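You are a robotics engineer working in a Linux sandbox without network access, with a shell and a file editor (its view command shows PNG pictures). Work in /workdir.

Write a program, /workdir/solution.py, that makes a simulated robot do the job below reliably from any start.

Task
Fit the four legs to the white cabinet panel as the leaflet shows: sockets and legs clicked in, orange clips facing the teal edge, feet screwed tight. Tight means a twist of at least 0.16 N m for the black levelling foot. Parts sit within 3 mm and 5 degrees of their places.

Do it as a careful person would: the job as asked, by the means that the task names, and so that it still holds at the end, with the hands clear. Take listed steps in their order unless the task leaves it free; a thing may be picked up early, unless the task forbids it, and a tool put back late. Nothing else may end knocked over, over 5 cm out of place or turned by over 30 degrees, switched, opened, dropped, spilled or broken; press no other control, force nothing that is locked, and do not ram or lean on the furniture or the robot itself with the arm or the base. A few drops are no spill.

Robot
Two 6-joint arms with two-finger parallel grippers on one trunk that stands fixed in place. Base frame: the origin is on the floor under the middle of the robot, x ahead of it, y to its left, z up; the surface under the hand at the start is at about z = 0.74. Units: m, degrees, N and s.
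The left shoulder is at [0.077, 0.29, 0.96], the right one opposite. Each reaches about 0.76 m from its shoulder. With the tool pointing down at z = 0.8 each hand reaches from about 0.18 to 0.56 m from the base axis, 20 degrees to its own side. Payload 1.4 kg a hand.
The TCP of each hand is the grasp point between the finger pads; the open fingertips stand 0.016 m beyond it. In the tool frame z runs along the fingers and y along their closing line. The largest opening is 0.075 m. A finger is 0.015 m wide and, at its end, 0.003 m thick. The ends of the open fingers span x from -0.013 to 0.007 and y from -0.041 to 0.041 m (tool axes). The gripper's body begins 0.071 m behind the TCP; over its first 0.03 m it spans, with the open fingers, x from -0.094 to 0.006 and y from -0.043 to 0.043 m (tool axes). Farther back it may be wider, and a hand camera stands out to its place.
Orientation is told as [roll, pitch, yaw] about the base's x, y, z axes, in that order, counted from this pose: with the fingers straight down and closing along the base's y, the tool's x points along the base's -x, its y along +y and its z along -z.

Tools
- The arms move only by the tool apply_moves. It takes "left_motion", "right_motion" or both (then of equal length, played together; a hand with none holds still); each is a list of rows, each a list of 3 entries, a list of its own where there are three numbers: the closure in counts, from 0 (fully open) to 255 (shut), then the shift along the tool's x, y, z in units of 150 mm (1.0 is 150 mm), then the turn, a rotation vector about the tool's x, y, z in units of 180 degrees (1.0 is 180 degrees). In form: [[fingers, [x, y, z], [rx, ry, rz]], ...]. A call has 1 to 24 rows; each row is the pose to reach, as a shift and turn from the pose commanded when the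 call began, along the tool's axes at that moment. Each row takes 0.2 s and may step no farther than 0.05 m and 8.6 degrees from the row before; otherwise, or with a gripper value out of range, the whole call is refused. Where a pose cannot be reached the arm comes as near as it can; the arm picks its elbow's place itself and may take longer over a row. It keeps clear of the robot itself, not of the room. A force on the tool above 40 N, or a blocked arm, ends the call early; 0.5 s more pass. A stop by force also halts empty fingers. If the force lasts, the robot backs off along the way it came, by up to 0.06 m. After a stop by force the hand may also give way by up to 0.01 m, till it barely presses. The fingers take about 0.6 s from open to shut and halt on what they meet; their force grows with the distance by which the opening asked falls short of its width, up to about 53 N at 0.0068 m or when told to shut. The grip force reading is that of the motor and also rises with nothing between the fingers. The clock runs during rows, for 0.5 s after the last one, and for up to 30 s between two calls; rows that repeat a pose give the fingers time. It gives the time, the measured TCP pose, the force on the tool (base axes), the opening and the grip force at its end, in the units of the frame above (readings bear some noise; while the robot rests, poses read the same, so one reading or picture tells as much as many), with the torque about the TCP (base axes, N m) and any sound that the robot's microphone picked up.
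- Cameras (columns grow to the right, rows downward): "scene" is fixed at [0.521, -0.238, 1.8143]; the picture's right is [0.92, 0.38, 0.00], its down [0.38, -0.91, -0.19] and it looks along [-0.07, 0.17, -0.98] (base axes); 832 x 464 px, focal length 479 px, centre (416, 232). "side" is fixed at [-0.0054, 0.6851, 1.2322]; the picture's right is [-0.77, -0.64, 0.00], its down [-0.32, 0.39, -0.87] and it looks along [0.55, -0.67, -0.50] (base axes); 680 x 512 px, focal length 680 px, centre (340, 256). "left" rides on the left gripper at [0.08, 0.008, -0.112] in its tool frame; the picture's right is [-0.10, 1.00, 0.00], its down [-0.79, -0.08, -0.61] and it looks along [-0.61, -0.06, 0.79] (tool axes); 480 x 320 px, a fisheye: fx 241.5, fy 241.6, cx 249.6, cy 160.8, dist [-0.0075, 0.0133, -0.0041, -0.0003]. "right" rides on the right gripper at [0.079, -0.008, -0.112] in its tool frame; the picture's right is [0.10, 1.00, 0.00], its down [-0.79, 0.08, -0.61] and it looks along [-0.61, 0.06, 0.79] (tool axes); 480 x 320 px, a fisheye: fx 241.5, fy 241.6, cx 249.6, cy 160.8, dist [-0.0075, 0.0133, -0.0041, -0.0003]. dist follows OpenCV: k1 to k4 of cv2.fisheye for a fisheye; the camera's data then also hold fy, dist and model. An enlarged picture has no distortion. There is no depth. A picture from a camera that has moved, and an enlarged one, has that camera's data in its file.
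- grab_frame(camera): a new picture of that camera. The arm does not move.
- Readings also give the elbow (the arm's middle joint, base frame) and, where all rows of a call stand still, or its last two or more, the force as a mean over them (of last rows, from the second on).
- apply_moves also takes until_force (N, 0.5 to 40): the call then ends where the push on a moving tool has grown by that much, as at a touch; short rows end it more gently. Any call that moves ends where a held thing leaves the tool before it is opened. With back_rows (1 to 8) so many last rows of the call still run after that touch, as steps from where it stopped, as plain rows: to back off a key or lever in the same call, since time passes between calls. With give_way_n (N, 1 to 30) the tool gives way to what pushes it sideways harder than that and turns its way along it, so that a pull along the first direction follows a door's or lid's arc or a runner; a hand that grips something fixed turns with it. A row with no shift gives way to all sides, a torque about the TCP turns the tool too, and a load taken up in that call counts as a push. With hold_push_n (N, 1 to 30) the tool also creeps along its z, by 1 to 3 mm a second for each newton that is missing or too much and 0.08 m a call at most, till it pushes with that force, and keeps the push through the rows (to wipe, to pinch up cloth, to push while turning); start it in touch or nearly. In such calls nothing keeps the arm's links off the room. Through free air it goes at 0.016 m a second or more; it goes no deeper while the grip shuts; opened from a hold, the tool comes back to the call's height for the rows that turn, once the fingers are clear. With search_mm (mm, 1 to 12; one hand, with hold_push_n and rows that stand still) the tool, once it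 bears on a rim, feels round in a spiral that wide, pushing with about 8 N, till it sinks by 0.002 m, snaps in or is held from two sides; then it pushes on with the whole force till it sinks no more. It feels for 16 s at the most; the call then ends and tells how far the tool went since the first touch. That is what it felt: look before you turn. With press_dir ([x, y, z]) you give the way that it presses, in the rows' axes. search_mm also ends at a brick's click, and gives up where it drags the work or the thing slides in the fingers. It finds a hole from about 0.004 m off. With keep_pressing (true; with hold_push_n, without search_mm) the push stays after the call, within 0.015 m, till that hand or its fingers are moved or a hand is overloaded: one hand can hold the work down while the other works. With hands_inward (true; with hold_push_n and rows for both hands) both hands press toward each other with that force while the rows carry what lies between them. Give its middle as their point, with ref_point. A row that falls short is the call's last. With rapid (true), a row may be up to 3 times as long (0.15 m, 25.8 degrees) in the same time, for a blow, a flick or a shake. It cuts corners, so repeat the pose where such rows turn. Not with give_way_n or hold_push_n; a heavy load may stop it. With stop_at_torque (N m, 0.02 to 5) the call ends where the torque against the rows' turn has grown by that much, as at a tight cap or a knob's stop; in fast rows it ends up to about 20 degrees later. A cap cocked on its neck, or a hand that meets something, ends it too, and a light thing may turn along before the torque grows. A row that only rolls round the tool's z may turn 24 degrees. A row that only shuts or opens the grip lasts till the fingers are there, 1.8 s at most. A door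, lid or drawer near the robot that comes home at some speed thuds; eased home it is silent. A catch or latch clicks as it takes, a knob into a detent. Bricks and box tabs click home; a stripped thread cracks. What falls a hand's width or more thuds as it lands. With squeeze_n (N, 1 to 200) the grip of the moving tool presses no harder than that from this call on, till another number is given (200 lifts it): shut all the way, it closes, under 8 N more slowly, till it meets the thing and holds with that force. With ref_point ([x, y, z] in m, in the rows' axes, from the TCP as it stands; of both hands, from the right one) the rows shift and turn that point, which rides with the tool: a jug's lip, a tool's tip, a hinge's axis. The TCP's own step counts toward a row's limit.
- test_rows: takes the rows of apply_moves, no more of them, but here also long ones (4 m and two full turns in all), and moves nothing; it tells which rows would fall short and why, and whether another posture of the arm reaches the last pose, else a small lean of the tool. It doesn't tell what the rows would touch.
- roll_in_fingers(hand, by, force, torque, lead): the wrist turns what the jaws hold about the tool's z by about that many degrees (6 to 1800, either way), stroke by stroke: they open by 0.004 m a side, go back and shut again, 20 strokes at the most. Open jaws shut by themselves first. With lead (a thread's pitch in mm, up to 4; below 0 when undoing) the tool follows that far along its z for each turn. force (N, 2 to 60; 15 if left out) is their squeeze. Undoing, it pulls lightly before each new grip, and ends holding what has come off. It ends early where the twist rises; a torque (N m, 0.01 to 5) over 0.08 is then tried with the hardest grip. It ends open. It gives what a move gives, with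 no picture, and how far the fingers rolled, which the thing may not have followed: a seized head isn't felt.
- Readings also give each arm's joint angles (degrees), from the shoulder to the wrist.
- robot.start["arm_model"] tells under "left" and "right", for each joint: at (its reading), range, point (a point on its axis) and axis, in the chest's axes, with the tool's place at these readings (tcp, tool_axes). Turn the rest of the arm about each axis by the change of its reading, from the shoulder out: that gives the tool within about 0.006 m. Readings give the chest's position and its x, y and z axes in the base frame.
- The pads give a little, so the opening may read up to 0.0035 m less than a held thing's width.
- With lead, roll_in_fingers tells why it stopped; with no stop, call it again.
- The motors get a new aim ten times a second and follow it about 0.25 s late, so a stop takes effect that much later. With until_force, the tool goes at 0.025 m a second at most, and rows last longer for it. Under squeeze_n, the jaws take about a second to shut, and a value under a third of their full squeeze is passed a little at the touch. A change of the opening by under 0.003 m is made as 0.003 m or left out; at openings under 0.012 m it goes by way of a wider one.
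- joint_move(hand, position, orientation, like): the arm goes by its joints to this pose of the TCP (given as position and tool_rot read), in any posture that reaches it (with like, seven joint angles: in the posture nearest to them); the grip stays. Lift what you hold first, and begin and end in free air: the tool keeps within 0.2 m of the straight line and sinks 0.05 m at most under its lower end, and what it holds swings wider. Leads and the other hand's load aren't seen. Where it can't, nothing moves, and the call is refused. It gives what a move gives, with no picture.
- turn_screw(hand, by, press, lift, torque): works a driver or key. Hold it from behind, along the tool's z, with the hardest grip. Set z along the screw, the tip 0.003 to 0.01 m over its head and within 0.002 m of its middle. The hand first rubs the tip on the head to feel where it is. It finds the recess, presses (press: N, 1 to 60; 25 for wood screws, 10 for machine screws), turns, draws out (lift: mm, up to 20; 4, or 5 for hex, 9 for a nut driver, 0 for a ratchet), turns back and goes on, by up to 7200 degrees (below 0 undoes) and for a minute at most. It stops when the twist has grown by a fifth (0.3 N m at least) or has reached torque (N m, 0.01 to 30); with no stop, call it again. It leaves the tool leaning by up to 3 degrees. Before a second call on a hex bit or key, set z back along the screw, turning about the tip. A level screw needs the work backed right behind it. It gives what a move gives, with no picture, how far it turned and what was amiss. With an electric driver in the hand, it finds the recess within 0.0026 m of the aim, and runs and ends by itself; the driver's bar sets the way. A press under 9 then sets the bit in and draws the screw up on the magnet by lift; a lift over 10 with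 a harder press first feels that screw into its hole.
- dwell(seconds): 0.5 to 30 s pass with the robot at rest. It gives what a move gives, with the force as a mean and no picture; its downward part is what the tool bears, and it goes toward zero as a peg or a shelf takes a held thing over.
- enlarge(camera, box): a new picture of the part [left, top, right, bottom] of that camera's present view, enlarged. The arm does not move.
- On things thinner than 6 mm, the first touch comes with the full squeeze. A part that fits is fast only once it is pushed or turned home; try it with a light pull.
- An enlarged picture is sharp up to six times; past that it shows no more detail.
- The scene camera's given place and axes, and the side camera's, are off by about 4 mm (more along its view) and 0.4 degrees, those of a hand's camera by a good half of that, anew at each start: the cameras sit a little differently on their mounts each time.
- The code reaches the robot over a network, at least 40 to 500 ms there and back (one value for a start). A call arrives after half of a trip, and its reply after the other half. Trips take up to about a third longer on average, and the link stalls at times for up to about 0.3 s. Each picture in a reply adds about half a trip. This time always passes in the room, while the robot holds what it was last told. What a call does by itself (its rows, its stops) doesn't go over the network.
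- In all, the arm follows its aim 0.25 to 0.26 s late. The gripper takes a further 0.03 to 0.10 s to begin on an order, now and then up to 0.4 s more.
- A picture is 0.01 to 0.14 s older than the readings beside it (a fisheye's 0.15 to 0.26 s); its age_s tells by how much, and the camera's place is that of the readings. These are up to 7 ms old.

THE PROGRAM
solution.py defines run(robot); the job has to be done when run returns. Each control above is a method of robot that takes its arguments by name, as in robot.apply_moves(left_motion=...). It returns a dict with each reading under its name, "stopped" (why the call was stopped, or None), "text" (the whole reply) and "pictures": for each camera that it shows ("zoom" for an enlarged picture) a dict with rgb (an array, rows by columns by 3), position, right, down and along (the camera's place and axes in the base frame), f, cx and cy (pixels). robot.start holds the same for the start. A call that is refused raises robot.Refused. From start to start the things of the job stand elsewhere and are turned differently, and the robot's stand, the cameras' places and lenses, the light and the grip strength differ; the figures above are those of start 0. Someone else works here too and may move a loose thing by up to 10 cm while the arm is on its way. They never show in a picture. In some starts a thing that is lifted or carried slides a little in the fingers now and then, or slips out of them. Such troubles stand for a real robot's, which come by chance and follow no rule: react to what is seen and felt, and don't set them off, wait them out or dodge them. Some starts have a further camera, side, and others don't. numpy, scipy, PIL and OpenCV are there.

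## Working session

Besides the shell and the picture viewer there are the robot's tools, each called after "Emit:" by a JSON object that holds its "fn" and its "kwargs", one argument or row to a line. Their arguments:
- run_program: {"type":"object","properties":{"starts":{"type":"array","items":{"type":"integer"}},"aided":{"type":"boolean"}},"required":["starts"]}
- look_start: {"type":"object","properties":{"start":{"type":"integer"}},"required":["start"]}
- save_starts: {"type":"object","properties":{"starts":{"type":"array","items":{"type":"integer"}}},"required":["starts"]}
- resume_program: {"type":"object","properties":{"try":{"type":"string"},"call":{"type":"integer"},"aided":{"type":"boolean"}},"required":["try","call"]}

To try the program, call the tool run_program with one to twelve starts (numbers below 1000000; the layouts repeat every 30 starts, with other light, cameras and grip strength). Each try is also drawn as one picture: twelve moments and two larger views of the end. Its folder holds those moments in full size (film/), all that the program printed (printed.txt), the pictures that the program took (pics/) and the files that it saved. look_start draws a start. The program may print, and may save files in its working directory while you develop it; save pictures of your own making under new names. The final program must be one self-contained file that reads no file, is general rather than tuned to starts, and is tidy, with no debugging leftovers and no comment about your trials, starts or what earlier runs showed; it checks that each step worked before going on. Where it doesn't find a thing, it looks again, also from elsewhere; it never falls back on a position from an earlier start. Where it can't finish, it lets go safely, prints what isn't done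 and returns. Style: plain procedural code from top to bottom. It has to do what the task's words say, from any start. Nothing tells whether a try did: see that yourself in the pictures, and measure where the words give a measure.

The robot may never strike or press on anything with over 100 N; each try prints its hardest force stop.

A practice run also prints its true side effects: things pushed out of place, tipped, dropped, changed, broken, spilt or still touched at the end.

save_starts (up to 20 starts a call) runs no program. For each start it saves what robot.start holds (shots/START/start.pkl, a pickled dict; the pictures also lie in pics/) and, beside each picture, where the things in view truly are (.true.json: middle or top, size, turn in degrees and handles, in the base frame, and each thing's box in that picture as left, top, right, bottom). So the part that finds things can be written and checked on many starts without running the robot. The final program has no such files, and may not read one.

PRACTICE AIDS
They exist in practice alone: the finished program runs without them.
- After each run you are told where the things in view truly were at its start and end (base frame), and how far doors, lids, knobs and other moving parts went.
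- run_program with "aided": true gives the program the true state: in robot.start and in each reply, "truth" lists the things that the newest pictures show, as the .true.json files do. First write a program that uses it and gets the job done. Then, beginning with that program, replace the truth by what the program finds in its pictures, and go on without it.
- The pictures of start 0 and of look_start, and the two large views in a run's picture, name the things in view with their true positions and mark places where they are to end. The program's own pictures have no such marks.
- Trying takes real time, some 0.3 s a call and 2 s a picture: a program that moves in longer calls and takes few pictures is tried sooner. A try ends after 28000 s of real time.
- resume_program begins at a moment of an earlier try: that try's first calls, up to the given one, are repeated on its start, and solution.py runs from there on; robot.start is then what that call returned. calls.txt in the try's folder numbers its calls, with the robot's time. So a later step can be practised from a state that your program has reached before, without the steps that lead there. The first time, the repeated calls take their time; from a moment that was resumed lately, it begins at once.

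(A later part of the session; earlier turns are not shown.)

Emit:
{"fn": "run_program", "kwargs": {
  "starts": [234,235,236,237,238,239,255,240,241,242,243,244],
  "aided": false
}}

```text
start 234: the program ran to its end; ended at 2528 s after 1257 calls; force stops 0; side effects: none; picture: runs/067_start234/film.png
truly, at the start (base frame, m): white cabinet panel middle [0.537, 0.077, 0.749], turned -85.0 degrees; orange plinth clip middle [0.654, 0.431, 0.748], turned -169.0 degrees; orange plinth clip middle [0.606, -0.271, 0.748], turned 106.0 degrees; black leg socket middle [0.346, 0.145, 0.76], turned -59.0 degrees; grey cabinet leg middle [0.752, 0.323, 0.756], turned -99.0 degrees; black levelling foot middle [0.339, 0.26, 0.757], turned -73.0 degrees; black leg socket middle [0.301, -0.252, 0.76], turned -127.0 degrees; grey cabinet leg middle [0.323, -0.133, 0.756], turned 83.0 degrees; black levelling foot middle [0.338, -0.033, 0.757], turned -101.0 degrees; black leg socket middle [0.31, 0.367, 0.76], turned 68.0 degrees; grey cabinet leg middle [0.41, 0.396, 0.756], turned -7.0 degrees; black levelling foot middle [0.543, 0.422, 0.757], turned -54.0 degrees; black leg socket middle [0.737, -0.243, 0.76], turned 177.0 degrees; grey cabinet leg middle [0.402, -0.243, 0.756], turned 61.0 degrees; black levelling foot middle [0.518, -0.291, 0.757], turned -3.0 degrees; shelf pin box middle [0.374, -0.568, 0.903], turned -86.0 degrees
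truly, at the end (base frame, m): white cabinet panel middle [0.535, 0.081, 0.749], turned -87.0 degrees; orange plinth clip middle [0.449, 0.181, 0.794], turned -85.0 degrees; orange plinth clip middle [0.46, -0.027, 0.794], turned -87.0 degrees; black leg socket middle [0.607, 0.19, 0.766], turned -66.0 degrees; grey cabinet leg middle [0.457, 0.182, 0.813], turned -116.0 degrees; black levelling foot middle [0.457, 0.182, 0.859], turned -70.0 degrees; black leg socket middle [0.469, -0.028, 0.766], turned -29.0 degrees; grey cabinet leg middle [0.607, 0.19, 0.813], turned -136.0 degrees; black levelling foot middle [0.619, -0.019, 0.859], turned -122.0 degrees; black leg socket middle [0.457, 0.182, 0.766], turned 146.0 degrees; grey cabinet leg middle [0.619, -0.019, 0.813], turned 159.0 degrees; black levelling foot middle [0.607, 0.19, 0.859], turned -66.0 degrees; black leg socket middle [0.619, -0.019, 0.766], turned 162.0 degrees; grey cabinet leg middle [0.469, -0.028, 0.813], turned -72.0 degrees; black levelling foot middle [0.469, -0.028, 0.859], turned -162.0 degrees; shelf pin box middle [0.374, -0.568, 0.903], turned -86.0 degrees
All done.

start 235: the program ran to its end; ended at 2073 s after 1099 calls; force stops 0; side effects: none; picture: runs/067_start235/film.png
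truly, at the start (base frame, m): white cabinet panel middle [0.423, 0.008, 0.749], turned -5.0 degrees; orange plinth clip middle [0.571, 0.358, 0.748], turned -173.0 degrees; orange plinth clip middle [0.64, -0.321, 0.748], turned 51.0 degrees; black leg socket middle [0.45, 0.267, 0.764], turned -95.0 degrees; grey cabinet leg middle [0.468, 0.366, 0.756], turned -95.0 degrees; black levelling foot middle [0.663, 0.344, 0.757], turned -165.0 degrees; black leg socket middle [0.434, -0.24, 0.76], turned 68.0 degrees; grey cabinet leg middle [0.514, -0.345, 0.756], turned 82.0 degrees; black levelling foot middle [0.265, -0.286, 0.757], turned -173.0 degrees; black leg socket middle [0.619, 0.218, 0.76], turned -162.0 degrees; grey cabinet leg middle [0.347, 0.392, 0.756], turned -37.0 degrees; black levelling foot middle [0.307, 0.25, 0.757], turned 128.0 degrees; black leg socket middle [0.258, -0.196, 0.76], turned -7.0 degrees; grey cabinet leg middle [0.294, -0.361, 0.756], turned 152.0 degrees; black levelling foot middle [0.348, -0.241, 0.757], turned -82.0 degrees; bar handle middle [0.401, -0.467, 0.894], turned -91.0 degrees
truly, at the end (base frame, m): white cabinet panel middle [0.419, 0.012, 0.749], turned -7.0 degrees; orange plinth clip middle [0.306, -0.056, 0.794], turned -7.0 degrees; orange plinth clip middle [0.513, -0.081, 0.794], turned -7.0 degrees; black leg socket middle [0.533, 0.076, 0.766], turned 178.0 degrees; grey cabinet leg middle [0.324, 0.102, 0.813], turned 65.0 degrees; black levelling foot middle [0.324, 0.102, 0.859], turned 179.0 degrees; black leg socket middle [0.514, -0.073, 0.766], turned 145.0 degrees; grey cabinet leg middle [0.514, -0.073, 0.813], turned -122.0 degrees; black levelling foot middle [0.306, -0.047, 0.859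], turned 98.0 degrees; black leg socket middle [0.324, 0.102, 0.766], turned -93.0 degrees; grey cabinet leg middle [0.533, 0.076, 0.813], turned 149.0 degrees; black levelling foot middle [0.533, 0.076, 0.859], turned 176.0 degrees; black leg socket middle [0.306, -0.047, 0.766], turned -5.0 degrees; grey cabinet leg middle [0.306, -0.047, 0.813], turned 175.0 degrees; black levelling foot middle [0.514, -0.073, 0.859], turned -154.0 degrees; shelf pin box middle [0.324, -0.618, 0.903], turned -86.0 degrees
All done.

start 236: the program ran to its end; ended at 2176 s after 1121 calls; force stops 0; side effects: none; picture: runs/067_start236/film.png
truly, at the start (base frame, m): white cabinet panel middle [0.502, 0.07, 0.749], turned -90.0 degrees; orange plinth clip middle [0.456, 0.372, 0.748], turned 177.0 degrees; orange plinth clip middle [0.555, -0.265, 0.748], turned 74.0 degrees; black leg socket middle [0.558, 0.429, 0.76], turned -20.0 degrees; grey cabinet leg middle [0.333, 0.151, 0.756], turned 137.0 degrees; black levelling foot middle [0.367, 0.315, 0.757], turned 162.0 degrees; black leg socket middle [0.504, -0.141, 0.764], turned -92.0 degrees; grey cabinet leg middle [0.652, -0.193, 0.756], turned 97.0 degrees; black levelling foot middle [0.325, -0.069, 0.757], turned 92.0 degrees; black leg socket middle [0.657, 0.309, 0.76], turned -177.0 degrees; grey cabinet leg middle [0.723, 0.377, 0.756], turned 7.0 degrees; black levelling foot middle [0.288, 0.419, 0.757], turned -139.0 degrees; black leg socket middle [0.594, -0.144, 0.764], turned -92.0 degrees; grey cabinet leg middle [0.41, -0.157, 0.756], turned 147.0 degrees; black levelling foot middle [0.444, -0.276, 0.757], turned -42.0 degrees; shelf pin box middle [0.374, -0.568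, 0.903], turned -86.0 degrees
truly, at the end (base frame, m): white cabinet panel middle [0.497, 0.068, 0.749], turned -90.0 degrees; orange plinth clip middle [0.416, -0.037, 0.794], turned -90.0 degrees; orange plinth clip middle [0.416, 0.173, 0.794], turned -89.0 degrees; black leg socket middle [0.425, 0.173, 0.766], turned -155.0 degrees; grey cabinet leg middle [0.575, -0.037, 0.813], turned 124.0 degrees; black levelling foot middle [0.575, 0.173, 0.859], turned 67.0 degrees; black leg socket middle [0.425, -0.037, 0.766], turned -92.0 degrees; grey cabinet leg middle [0.425, -0.037, 0.813], turned -104.0 degrees; black levelling foot middle [0.575, -0.037, 0.859], turned 18.0 degrees; black leg socket middle [0.575, 0.173, 0.766], turned 118.0 degrees; grey cabinet leg middle [0.425, 0.173, 0.813], turned -37.0 degrees; black levelling foot middle [0.425, 0.173, 0.859], turned 98.0 degrees; black leg socket middle [0.575, -0.037, 0.766], turned -101.0 degrees; grey cabinet leg middle [0.575, 0.173, 0.813], turned -115.0 degrees; black levelling foot middle [0.425, -0.037, 0.859], turned -127.0 degrees; shelf pin box middle [0.374, -0.568, 0.903], turned -86.0 degrees
All done.

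start 237: the program ran to its end; ended at 2013 s after 1031 calls; force stops 0; side effects: none; picture: runs/067_start237/film.png
truly, at the start (base frame, m): white cabinet panel middle [0.41, -0.071, 0.749], turned -179.0 degrees; orange plinth clip middle [0.589, 0.252, 0.748], turned 172.0 degrees; orange plinth clip middle [0.517, -0.367, 0.748], turned 161.0 degrees; black leg socket middle [0.507, 0.139, 0.76], turned 95.0 degrees; grey cabinet leg middle [0.323, 0.171, 0.756], turned 172.0 degrees; black levelling foot middle [0.236, 0.11, 0.757], turned -88.0 degrees; black leg socket middle [0.344, -0.271, 0.764], turned -96.0 degrees; grey cabinet leg middle [0.414, -0.373, 0.756], turned -119.0 degrees; black levelling foot middle [0.224, -0.293, 0.757], turned -87.0 degrees; black leg socket middle [0.67, 0.257, 0.76], turned -59.0 degrees; grey cabinet leg middle [0.237, 0.209, 0.756], turned 168.0 degrees; black levelling foot middle [0.412, 0.314, 0.757], turned -99.0 degrees; black leg socket middle [0.624, -0.36, 0.76], turned 157.0 degrees; grey cabinet leg middle [0.518, -0.259, 0.756], turned -164.0 degrees; black levelling foot middle [0.292, -0.387, 0.757], turned 144.0 degrees; socket rack middle [0.389, -0.276, 0.748], turned -96.0 degrees
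truly, at the end (base frame, m): white cabinet panel middle [0.405, -0.073, 0.749], turned -178.0 degrees; orange plinth clip middle [0.507, 0.011, 0.794], turned -178.0 degrees; orange plinth clip middle [0.297, 0.006, 0.794], turned -178.0 degrees; black leg socket middle [0.508, 0.002, 0.766], turned 49.0 degrees; grey cabinet leg middle [0.508, 0.002, 0.813], turned 96.0 degrees; black levelling foot middle [0.298, -0.004, 0.859], turned -47.0 degrees; black leg socket middle [0.512, -0.148, 0.766], turned 19.0 degrees; grey cabinet leg middle [0.302, -0.154, 0.813], turned -63.0 degrees; black levelling foot middle [0.512, -0.148, 0.859], turned 140.0 degrees; black leg socket middle [0.302, -0.154, 0.766], turned 163.0 degrees; grey cabinet leg middle [0.512, -0.148, 0.813], turned 162.0 degrees; black levelling foot middle [0.508, 0.002, 0.859], turned 177.0 degrees; black leg socket middle [0.298, -0.004, 0.766], turned -77.0 degrees; grey cabinet leg middle [0.298, -0.004, 0.813], turned -113.0 degrees; black levelling foot middle [0.302, -0.154, 0.859], turned -90.0 degrees; shelf pin box middle [0.274, -0.668, 0.903], turned -86.0 degrees
All done.

start 238: the program ran to its end; ended at 2245 s after 1188 calls; force stops 0; side effects: none; picture: runs/067_start238/film.png
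truly, at the start (base frame, m): white cabinet panel middle [0.509, 0.059, 0.749], turned 90.0 degrees; orange plinth clip middle [0.718, 0.384, 0.748], turned 139.0 degrees; orange plinth clip middle [0.476, -0.263, 0.748], turned 175.0 degrees; black leg socket middle [0.611, 0.363, 0.76], turned -167.0 degrees; grey cabinet leg middle [0.338, 0.065, 0.756], turned -1.0 degrees; black levelling foot middle [0.384, 0.27, 0.757], turned 15.0 degrees; black leg socket middle [0.574, -0.255, 0.76], turned 155.0 degrees; grey cabinet leg middle [0.401, -0.158, 0.756], turned 125.0 degrees; black levelling foot middle [0.736, -0.22, 0.757], turned 131.0 degrees; black leg socket middle [0.564, 0.276, 0.764], turned -86.0 degrees; grey cabinet leg middle [0.512, 0.396, 0.756], turned -137.0 degrees; black levelling foot middle [0.367, 0.389, 0.757], turned -151.0 degrees; black leg socket middle [0.635, -0.145, 0.76], turned -45.0 degrees; grey cabinet leg middle [0.353, -0.256, 0.756], turned -36.0 degrees; black levelling foot middle [0.289, -0.138, 0.757], turned -136.0 degrees; shelf pin box middle [0.374, -0.568, 0.903], turned -86.0 degrees
truly, at the end (base frame, m): white cabinet panel middle [0.505, 0.057, 0.749], turned 89.0 degrees; orange plinth clip middle [0.584, -0.049, 0.794], turned 90.0 degrees; orange plinth clip middle [0.588, 0.16, 0.794], turned 89.0 degrees; black leg socket middle [0.425, -0.047, 0.766], turned 112.0 degrees; grey cabinet leg middle [0.579, 0.16, 0.813], turned 99.0 degrees; black levelling foot middle [0.579, 0.16, 0.859], turned 61.0 degrees; black leg socket middle [0.575, -0.05, 0.766], turned -158.0 degrees; grey cabinet leg middle [0.429, 0.163, 0.813], turned -56.0 degrees; black levelling foot middle [0.429, 0.163, 0.859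], turned 151.0 degrees; black leg socket middle [0.579, 0.16, 0.766], turned -62.0 degrees; grey cabinet leg middle [0.575, -0.05, 0.813], turned 174.0 degrees; black levelling foot middle [0.425, -0.047, 0.859], turned -167.0 degrees; black leg socket middle [0.429, 0.163, 0.766], turned -63.0 degrees; grey cabinet leg middle [0.425, -0.047, 0.813], turned 104.0 degrees; black levelling foot middle [0.575, -0.05, 0.859], turned 149.0 degrees; shelf pin box middle [0.374, -0.568, 0.903], turned -86.0 degrees
Setback: the socket is not where it was.
All done.

start 239: the program ran to its end; ended at 2262 s after 1065 calls; force stops 0; side effects: none; picture: runs/067_start239/film.png
truly, at the start (base frame, m): white cabinet panel middle [0.42, 0.031, 0.749], turned -93.0 degrees; orange plinth clip middle [0.714, 0.306, 0.748], turned -48.0 degrees; orange plinth clip middle [0.596, -0.291, 0.748], turned -104.0 degrees; black leg socket middle [0.324, 0.36, 0.76], turned 122.0 degrees; grey cabinet leg middle [0.591, 0.244, 0.756], turned -85.0 degrees; black levelling foot middle [0.477, 0.37, 0.757], turned -1.0 degrees; black leg socket middle [0.48, -0.182, 0.764], turned -90.0 degrees; grey cabinet leg middle [0.277, -0.252, 0.756], turned -11.0 degrees; black levelling foot middle [0.355, -0.175, 0.757], turned -75.0 degrees; black leg socket middle [0.505, 0.241, 0.764], turned -93.0 degrees; grey cabinet leg middle [0.55, 0.375, 0.756], turned 24.0 degrees; black levelling foot middle [0.269, 0.257, 0.757], turned 48.0 degrees; black leg socket middle [0.422, -0.314, 0.76], turned 50.0 degrees; grey cabinet leg middle [0.703, -0.277, 0.756], turned -73.0 degrees; black levelling foot middle [0.321, -0.366, 0.757], turned -12.0 degrees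; socket rack middle [0.525, -0.182, 0.748], turned -90.0 degrees
truly, at the end (base frame, m): white cabinet panel middle [0.419, 0.031, 0.749], turned -93.0 degrees; orange plinth clip middle [0.344, 0.14, 0.794], turned -94.0 degrees; orange plinth clip middle [0.333, -0.07, 0.794], turned -94.0 degrees; black leg socket middle [0.353, 0.139, 0.766], turned -52.0 degrees; grey cabinet leg middle [0.492, -0.078, 0.813], turned 71.0 degrees; black levelling foot middle [0.503, 0.132, 0.859], turned -48.0 degrees; black leg socket middle [0.492, -0.078, 0.766], turned 107.0 degrees; grey cabinet leg middle [0.353, 0.139, 0.813], turned -142.0 degrees; black levelling foot middle [0.492, -0.078, 0.859], turned 177.0 degrees; black leg socket middle [0.503, 0.132, 0.766], turned -11.0 degrees; grey cabinet leg middle [0.503, 0.132, 0.813], turned 136.0 degrees; black levelling foot middle [0.342, -0.071, 0.859], turned -160.0 degrees; black leg socket middle [0.342, -0.071, 0.766], turned 37.0 degrees; grey cabinet leg middle [0.342, -0.071, 0.813], turned 138.0 degrees; black levelling foot middle [0.353, 0.139, 0.859], turned -165.0 degrees; shelf pin box middle [0.324, -0.618, 0.903], turned -86.0 degrees
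Setback: the panel is not to be seen.
Setback: the panel is not to be seen.
Setback: the panel is not to be seen.
Setback: the panel is not to be seen.
Setback: the panel is not to be seen.
Setback: the panel is not to be seen.
Setback: the panel is not to be seen.
Setback: the panel is not to be seen.
Setback: the panel is not to be seen.
Setback: the panel is not to be seen.
Setback: the panel is not to be seen.
Setback: the panel is not to be seen.
Setback: the panel is not to be seen.
Setback: the panel is not to be seen.
Setback: the panel is not to be seen.
Setback: the panel is not to be seen.
Setback: the panel is not to be seen.
Setback: the panel is not to be seen.
Not done: the way that the clips face

start 255: the program ran to its end; ended at 2230 s after 1086 calls; force stops 0; side effects: none; picture: runs/067_start255/film.png
truly, at the start (base frame, m): white cabinet panel middle [0.452, -0.03, 0.749], turned -90.0 degrees; orange plinth clip middle [0.467, 0.332, 0.748], turned 79.0 degrees; orange plinth clip middle [0.587, -0.327, 0.748], turned -135.0 degrees; black leg socket middle [0.464, 0.249, 0.76], turned 75.0 degrees; grey cabinet leg middle [0.262, 0.089, 0.756], turned -60.0 degrees; black levelling foot middle [0.283, 0.192, 0.757], turned 143.0 degrees; black leg socket middle [0.438, -0.228, 0.764], turned -91.0 degrees; grey cabinet leg middle [0.503, -0.328, 0.756], turned -177.0 degrees; black levelling foot middle [0.273, -0.082, 0.757], turned -96.0 degrees; black leg socket middle [0.681, 0.278, 0.76], turned 27.0 degrees; grey cabinet leg middle [0.577, 0.217, 0.756], turned -8.0 degrees; black levelling foot middle [0.326, 0.286, 0.757], turned -3.0 degrees; black leg socket middle [0.396, -0.365, 0.76], turned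 -57.0 degrees; grey cabinet leg middle [0.364, -0.255, 0.756], turned 1.0 degrees; black levelling foot middle [0.293, -0.24, 0.757], turned -115.0 degrees; socket rack middle [0.483, -0.229, 0.748], turned -91.0 degrees
truly, at the end (base frame, m): white cabinet panel middle [0.444, -0.033, 0.749], turned -90.0 degrees; orange plinth clip middle [0.364, -0.139, 0.794], turned -90.0 degrees; orange plinth clip middle [0.362, 0.071, 0.794], turned -90.0 degrees; black leg socket middle [0.522, 0.072, 0.766], turned -49.0 degrees; grey cabinet leg middle [0.373, -0.139, 0.813], turned 145.0 degrees; black levelling foot middle [0.522, 0.072, 0.859], turned -129.0 degrees; black leg socket middle [0.523, -0.138, 0.766], turned -27.0 degrees; grey cabinet leg middle [0.372, 0.071, 0.813], turned -152.0 degrees; black levelling foot middle [0.372, 0.071, 0.859], turned 136.0 degrees; black leg socket middle [0.373, -0.139, 0.766], turned -99.0 degrees; grey cabinet leg middle [0.523, -0.138, 0.813], turned 152.0 degrees; black levelling foot middle [0.373, -0.139, 0.859], turned 30.0 degrees; black leg socket middle [0.372, 0.071, 0.766], turned 98.0 degrees; grey cabinet leg middle [0.522, 0.072, 0.813], turned -151.0 degrees; black levelling foot middle [0.523, -0.138, 0.859], turned 80.0 degrees; shelf pin box middle [0.324, -0.668, 0.903], turned -86.0 degrees
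Setback: the left hand is held up.
All done.

start 240: the program ran to its end; ended at 2405 s after 1281 calls; force stops 0; side effects: none; picture: runs/067_start240/film.png
truly, at the start (base frame, m): white cabinet panel middle [0.452, -0.03, 0.749], turned -90.0 degrees; orange plinth clip middle [0.747, 0.214, 0.748], turned -70.0 degrees; orange plinth clip middle [0.66, -0.362, 0.748], turned -156.0 degrees; black leg socket middle [0.421, 0.191, 0.764], turned -82.0 degrees; grey cabinet leg middle [0.302, 0.321, 0.756], turned 141.0 degrees; black levelling foot middle [0.542, 0.313, 0.757], turned -110.0 degrees; black leg socket middle [0.44, -0.247, 0.764], turned -90.0 degrees; grey cabinet leg middle [0.34, -0.398, 0.756], turned -73.0 degrees; black levelling foot middle [0.268, -0.184, 0.757], turned 81.0 degrees; black leg socket middle [0.573, 0.201, 0.76], turned -158.0 degrees; grey cabinet leg middle [0.304, 0.194, 0.756], turned -56.0 degrees; black levelling foot middle [0.274, 0.101, 0.757], turned 166.0 degrees; black leg socket middle [0.584, -0.243, 0.76], turned -147.0 degrees; grey cabinet leg middle [0.473, -0.359, 0.756], turned -105.0 degrees; black levelling foot middle [0.327, -0.294, 0.757], turned -22.0 degrees; socket rack middle [0.485, -0.247, 0.748], turned -90.0 degrees
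truly, at the end (base frame, m): white cabinet panel middle [0.45, -0.03, 0.749], turned -91.0 degrees; orange plinth clip middle [0.372, 0.077, 0.794], turned -94.0 degrees; orange plinth clip middle [0.366, -0.133, 0.794], turned -93.0 degrees; black leg socket middle [0.53, 0.073, 0.766], turned -53.0 degrees; grey cabinet leg middle [0.375, -0.134, 0.813], turned 142.0 degrees; black levelling foot middle [0.53, 0.073, 0.859], turned -144.0 degrees; black leg socket middle [0.525, -0.137, 0.766], turned -117.0 degrees; grey cabinet leg middle [0.38, 0.076, 0.813], turned -108.0 degrees; black levelling foot middle [0.375, -0.134, 0.859], turned -23.0 degrees; black leg socket middle [0.38, 0.076, 0.766], turned 129.0 degrees; grey cabinet leg middle [0.53, 0.073, 0.813], turned 129.0 degrees; black levelling foot middle [0.38, 0.076, 0.859], turned -122.0 degrees; black leg socket middle [0.375, -0.134, 0.766], turned -58.0 degrees; grey cabinet leg middle [0.525, -0.137, 0.813], turned -150.0 degrees; black levelling foot middle [0.525, -0.137, 0.859], turned 94.0 degrees; shelf pin box middle [0.324, -0.668, 0.903], turned -86.0 degrees
Setback: the socket does not stand in its place.
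All done.

start 241: the program ran to its end; ended at 2539 s after 1207 calls; force stops 0; side effects: none; picture: runs/067_start241/film.png
truly, at the start (base frame, m): white cabinet panel middle [0.502, 0.07, 0.749], turned -90.0 degrees; orange plinth clip middle [0.64, 0.365, 0.748], turned 85.0 degrees; orange plinth clip middle [0.747, -0.194, 0.748], turned 4.0 degrees; black leg socket middle [0.32, 0.127, 0.76], turned -26.0 degrees; grey cabinet leg middle [0.33, 0.299, 0.756], turned -47.0 degrees; black levelling foot middle [0.504, 0.369, 0.757], turned 86.0 degrees; black leg socket middle [0.512, -0.168, 0.764], turned -83.0 degrees; grey cabinet leg middle [0.489, -0.256, 0.756], turned -71.0 degrees; black levelling foot middle [0.281, -0.271, 0.757], turned -55.0 degrees; black leg socket middle [0.405, 0.278, 0.76], turned -156.0 degrees; grey cabinet leg middle [0.604, 0.438, 0.756], turned -7.0 degrees; black levelling foot middle [0.351, 0.397, 0.757], turned 26.0 degrees; black leg socket middle [0.601, -0.156, 0.764], turned -83.0 degrees; grey cabinet leg middle [0.333, -0.106, 0.756], turned 158.0 degrees; black levelling foot middle [0.419, -0.137, 0.757], turned -100.0 degrees; socket rack middle [0.556, -0.162, 0.748], turned -83.0 degrees
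truly, at the end (base frame, m): white cabinet panel middle [0.498, 0.067, 0.749], turned -91.0 degrees; orange plinth clip middle [0.415, -0.036, 0.794], turned -91.0 degrees; orange plinth clip middle [0.418, 0.173, 0.794], turned -90.0 degrees; black leg socket middle [0.428, 0.173, 0.766], turned -162.0 degrees; grey cabinet leg middle [0.424, -0.036, 0.813], turned -151.0 degrees; black levelling foot middle [0.578, 0.171, 0.859], turned 61.0 degrees; black leg socket middle [0.424, -0.036, 0.766], turned -89.0 degrees; grey cabinet leg middle [0.574, -0.039, 0.813], turned 9.0 degrees; black levelling foot middle [0.424, -0.036, 0.859], turned 69.0 degrees; black leg socket middle [0.578, 0.171, 0.766], turned -110.0 degrees; grey cabinet leg middle [0.428, 0.173, 0.813], turned -172.0 degrees; black levelling foot middle [0.428, 0.173, 0.859], turned 22.0 degrees; black leg socket middle [0.574, -0.039, 0.766], turned -79.0 degrees; grey cabinet leg middle [0.578, 0.171, 0.813], turned -126.0 degrees; black levelling foot middle [0.574, -0.039, 0.859], turned -56.0 degrees; shelf pin box middle [0.374, -0.568, 0.903], turned -86.0 degrees
Setback: the leg is not where it was.
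All done.

start 242: the program ran to its end; ended at 2149 s after 1078 calls; force stops 0; side effects: none; picture: runs/067_start242/film.png
truly, at the start (base frame, m): white cabinet panel middle [0.432, -0.029, 0.749], turned -92.0 degrees; orange plinth clip middle [0.563, 0.221, 0.748], turned 175.0 degrees; orange plinth clip middle [0.649, -0.358, 0.748], turned -112.0 degrees; black leg socket middle [0.377, 0.227, 0.764], turned -82.0 degrees; grey cabinet leg middle [0.238, 0.315, 0.756], turned -106.0 degrees; black levelling foot middle [0.229, 0.2, 0.757], turned 158.0 degrees; black leg socket middle [0.411, -0.27, 0.764], turned -87.0 degrees; grey cabinet leg middle [0.492, -0.4, 0.756], turned 140.0 degrees; black levelling foot middle [0.204, -0.132, 0.757], turned 45.0 degrees; black leg socket middle [0.466, 0.24, 0.764], turned -82.0 degrees; grey cabinet leg middle [0.498, 0.351, 0.756], turned 43.0 degrees; black levelling foot middle [0.344, 0.333, 0.757], turned -34.0 degrees; black leg socket middle [0.569, -0.257, 0.76], turned 153.0 degrees; grey cabinet leg middle [0.379, -0.365, 0.756], turned -74.0 degrees; black levelling foot middle [0.26, -0.233, 0.757], turned -172.0 degrees; socket rack middle [0.456, -0.268, 0.748], turned -87.0 degrees
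truly, at the end (base frame, m): white cabinet panel middle [0.428, -0.026, 0.749], turned -91.0 degrees; orange plinth clip middle [0.349, 0.081, 0.794], turned -90.0 degrees; orange plinth clip middle [0.345, -0.128, 0.794], turned -92.0 degrees; black leg socket middle [0.358, 0.081, 0.766], turned -79.0 degrees; grey cabinet leg middle [0.358, 0.081, 0.813], turned 111.0 degrees; black levelling foot middle [0.358, 0.081, 0.859], turned 91.0 degrees; black leg socket middle [0.504, -0.132, 0.766], turned -84.0 degrees; grey cabinet leg middle [0.354, -0.129, 0.813], turned 144.0 degrees; black levelling foot middle [0.354, -0.129, 0.859], turned 173.0 degrees; black leg socket middle [0.508, 0.078, 0.766], turned -77.0 degrees; grey cabinet leg middle [0.508, 0.078, 0.813], turned 95.0 degrees; black levelling foot middle [0.508, 0.078, 0.859], turned -117.0 degrees; black leg socket middle [0.354, -0.129, 0.766], turned -125.0 degrees; grey cabinet leg middle [0.504, -0.132, 0.813], turned 124.0 degrees; black levelling foot middle [0.504, -0.132, 0.859], turned -83.0 degrees; shelf pin box middle [0.274, -0.668, 0.903], turned -86.0 degrees
All done.

start 243: the program ran to its end; ended at 2487 s after 1122 calls; force stops 0; side effects: none; picture: runs/067_start243/film.png
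truly, at the start (base frame, m): white cabinet panel middle [0.478, 0.02, 0.749], turned -92.0 degrees; orange plinth clip middle [0.498, 0.36, 0.748], turned -117.0 degrees; orange plinth clip middle [0.568, -0.302, 0.748], turned 129.0 degrees; black leg socket middle [0.392, 0.293, 0.76], turned 152.0 degrees; grey cabinet leg middle [0.296, 0.339, 0.756], turned -22.0 degrees; black levelling foot middle [0.301, 0.244, 0.757], turned 13.0 degrees; black leg socket middle [0.385, -0.201, 0.76], turned -108.0 degrees; grey cabinet leg middle [0.261, -0.029, 0.756], turned 40.0 degrees; black levelling foot middle [0.473, -0.344, 0.757], turned 12.0 degrees; black leg socket middle [0.671, 0.329, 0.76], turned 6.0 degrees; grey cabinet leg middle [0.384, 0.377, 0.756], turned -78.0 degrees; black levelling foot middle [0.29, 0.121, 0.757], turned -22.0 degrees; black leg socket middle [0.684, -0.311, 0.76], turned -2.0 degrees; grey cabinet leg middle [0.452, -0.266, 0.756], turned -116.0 degrees; black levelling foot middle [0.332, -0.284, 0.757], turned -171.0 degrees; socket rack middle [0.485, 0.237, 0.748], turned -90.0 degrees
truly, at the end (base frame, m): white cabinet panel middle [0.474, 0.02, 0.749], turned -93.0 degrees; orange plinth clip middle [0.387, -0.079, 0.794], turned -94.0 degrees; orange plinth clip middle [0.399, 0.13, 0.794], turned -93.0 degrees; black leg socket middle [0.558, 0.121, 0.766], turned -72.0 degrees; grey cabinet leg middle [0.558, 0.121, 0.813], turned -134.0 degrees; black levelling foot middle [0.408, 0.129, 0.859], turned -104.0 degrees; black leg socket middle [0.545, -0.089, 0.766], turned -157.0 degrees; grey cabinet leg middle [0.408, 0.129, 0.813], turned -138.0 degrees; black levelling foot middle [0.545, -0.089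, 0.859], turned -172.0 degrees; black leg socket middle [0.408, 0.129, 0.766], turned 5.0 degrees; grey cabinet leg middle [0.545, -0.089, 0.813], turned -103.0 degrees; black levelling foot middle [0.558, 0.121, 0.859], turned 96.0 degrees; black leg socket middle [0.396, -0.08, 0.766], turned -6.0 degrees; grey cabinet leg middle [0.396, -0.08, 0.813], turned -152.0 degrees; black levelling foot middle [0.396, -0.08, 0.859], turned 97.0 degrees; shelf pin box middle [0.324, -0.618, 0.903], turned -86.0 degrees
Setback: the socket is not where it was.
Setback: the leg does not go in.
All done.

start 244: the program ran to its end; ended at 2142 s after 1154 calls; force stops 0; side effects: none; picture: runs/067_start244/film.png
truly, at the start (base frame, m): white cabinet panel middle [0.491, 0.014, 0.749], turned -86.0 degrees; orange plinth clip middle [0.639, 0.359, 0.748], turned -4.0 degrees; orange plinth clip middle [0.593, -0.327, 0.748], turned -122.0 degrees; black leg socket middle [0.372, 0.219, 0.76], turned 88.0 degrees; grey cabinet leg middle [0.526, 0.304, 0.756], turned 80.0 degrees; black levelling foot middle [0.343, 0.321, 0.757], turned -106.0 degrees; black leg socket middle [0.461, -0.2, 0.764], turned -87.0 degrees; grey cabinet leg middle [0.34, -0.228, 0.756], turned 106.0 degrees; black levelling foot middle [0.302, -0.326, 0.757], turned -78.0 degrees; black leg socket middle [0.53, 0.235, 0.764], turned -87.0 degrees; grey cabinet leg middle [0.292, 0.049, 0.756], turned 40.0 degrees; black levelling foot middle [0.442, 0.383, 0.757], turned -144.0 degrees; black leg socket middle [0.647, -0.227, 0.76], turned -162.0 degrees; grey cabinet leg middle [0.473, -0.297, 0.756], turned 46.0 degrees; black levelling foot middle [0.293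, -0.137, 0.757], turned 69.0 degrees; bar handle middle [0.401, -0.467, 0.894], turned -91.0 degrees
truly, at the end (base frame, m): white cabinet panel middle [0.485, 0.01, 0.749], turned -86.0 degrees; orange plinth clip middle [0.397, 0.11, 0.794], turned -87.0 degrees; orange plinth clip middle [0.412, -0.1, 0.794], turned -86.0 degrees; black leg socket middle [0.421, -0.1, 0.766], turned 40.0 degrees; grey cabinet leg middle [0.555, 0.121, 0.813], turned -131.0 degrees; black levelling foot middle [0.406, 0.11, 0.859], turned -76.0 degrees; black leg socket middle [0.571, -0.089, 0.766], turned 17.0 degrees; grey cabinet leg middle [0.571, -0.089, 0.813], turned -110.0 degrees; black levelling foot middle [0.421, -0.1, 0.859], turned 52.0 degrees; black leg socket middle [0.555, 0.121, 0.766], turned -23.0 degrees; grey cabinet leg middle [0.421, -0.1, 0.813], turned 164.0 degrees; black levelling foot middle [0.555, 0.121, 0.859], turned 155.0 degrees; black leg socket middle [0.406, 0.11, 0.766], turned -91.0 degrees; grey cabinet leg middle [0.406, 0.11, 0.813], turned -92.0 degrees; black levelling foot middle [0.571, -0.089, 0.859], turned 52.0 degrees; shelf pin box middle [0.324, -0.618, 0.903], turned -86.0 degrees
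All done.
```

```bash
cd /workdir && cp -r src src_067 && cp solution.py solution_067.py && ls runs/067_start239 runs/067_start239/pics | head -30 && ls runs/067_start239/pics | tail -30 && tail -5 runs/067_start239/calls.txt
```

```text
runs/067_start239:
calls.txt
film
film.png
pics
printed.txt
solution.py

runs/067_start239/pics:
000_left.json
000_left.png
000_right.json
000_right.png
000_scene.json
000_scene.png
000_side.json
000_side.png
003_scene.json
003_scene.png
004_zoom.json
004_zoom.png
005_zoom.json
005_zoom.png
006_zoom.json
006_zoom.png
007_zoom.json
007_zoom.png
013_zoom.json
013_zoom.png
017_zoom.json
844_zoom.json
844_zoom.png
852_zoom.json
852_zoom.png
856_zoom.json
856_zoom.png
857_zoom.json
857_zoom.png
871_zoom.json
871_zoom.png
972_scene.json
972_scene.png
973_zoom.json
973_zoom.png
974_zoom.json
974_zoom.png
975_zoom.json
975_zoom.png
976_zoom.json
976_zoom.png
980_zoom.json
980_zoom.png
991_zoom.json
991_zoom.png
995_zoom.json
995_zoom.png
996_zoom.json
996_zoom.png
997_zoom.json
997_zoom.png
1061 2255.5 s grab_frame
1062 2257.0 s grab_frame
1063 2258.6 s grab_frame
1064 2260.1 s grab_frame
1065 2261.4 s grab_frame
```

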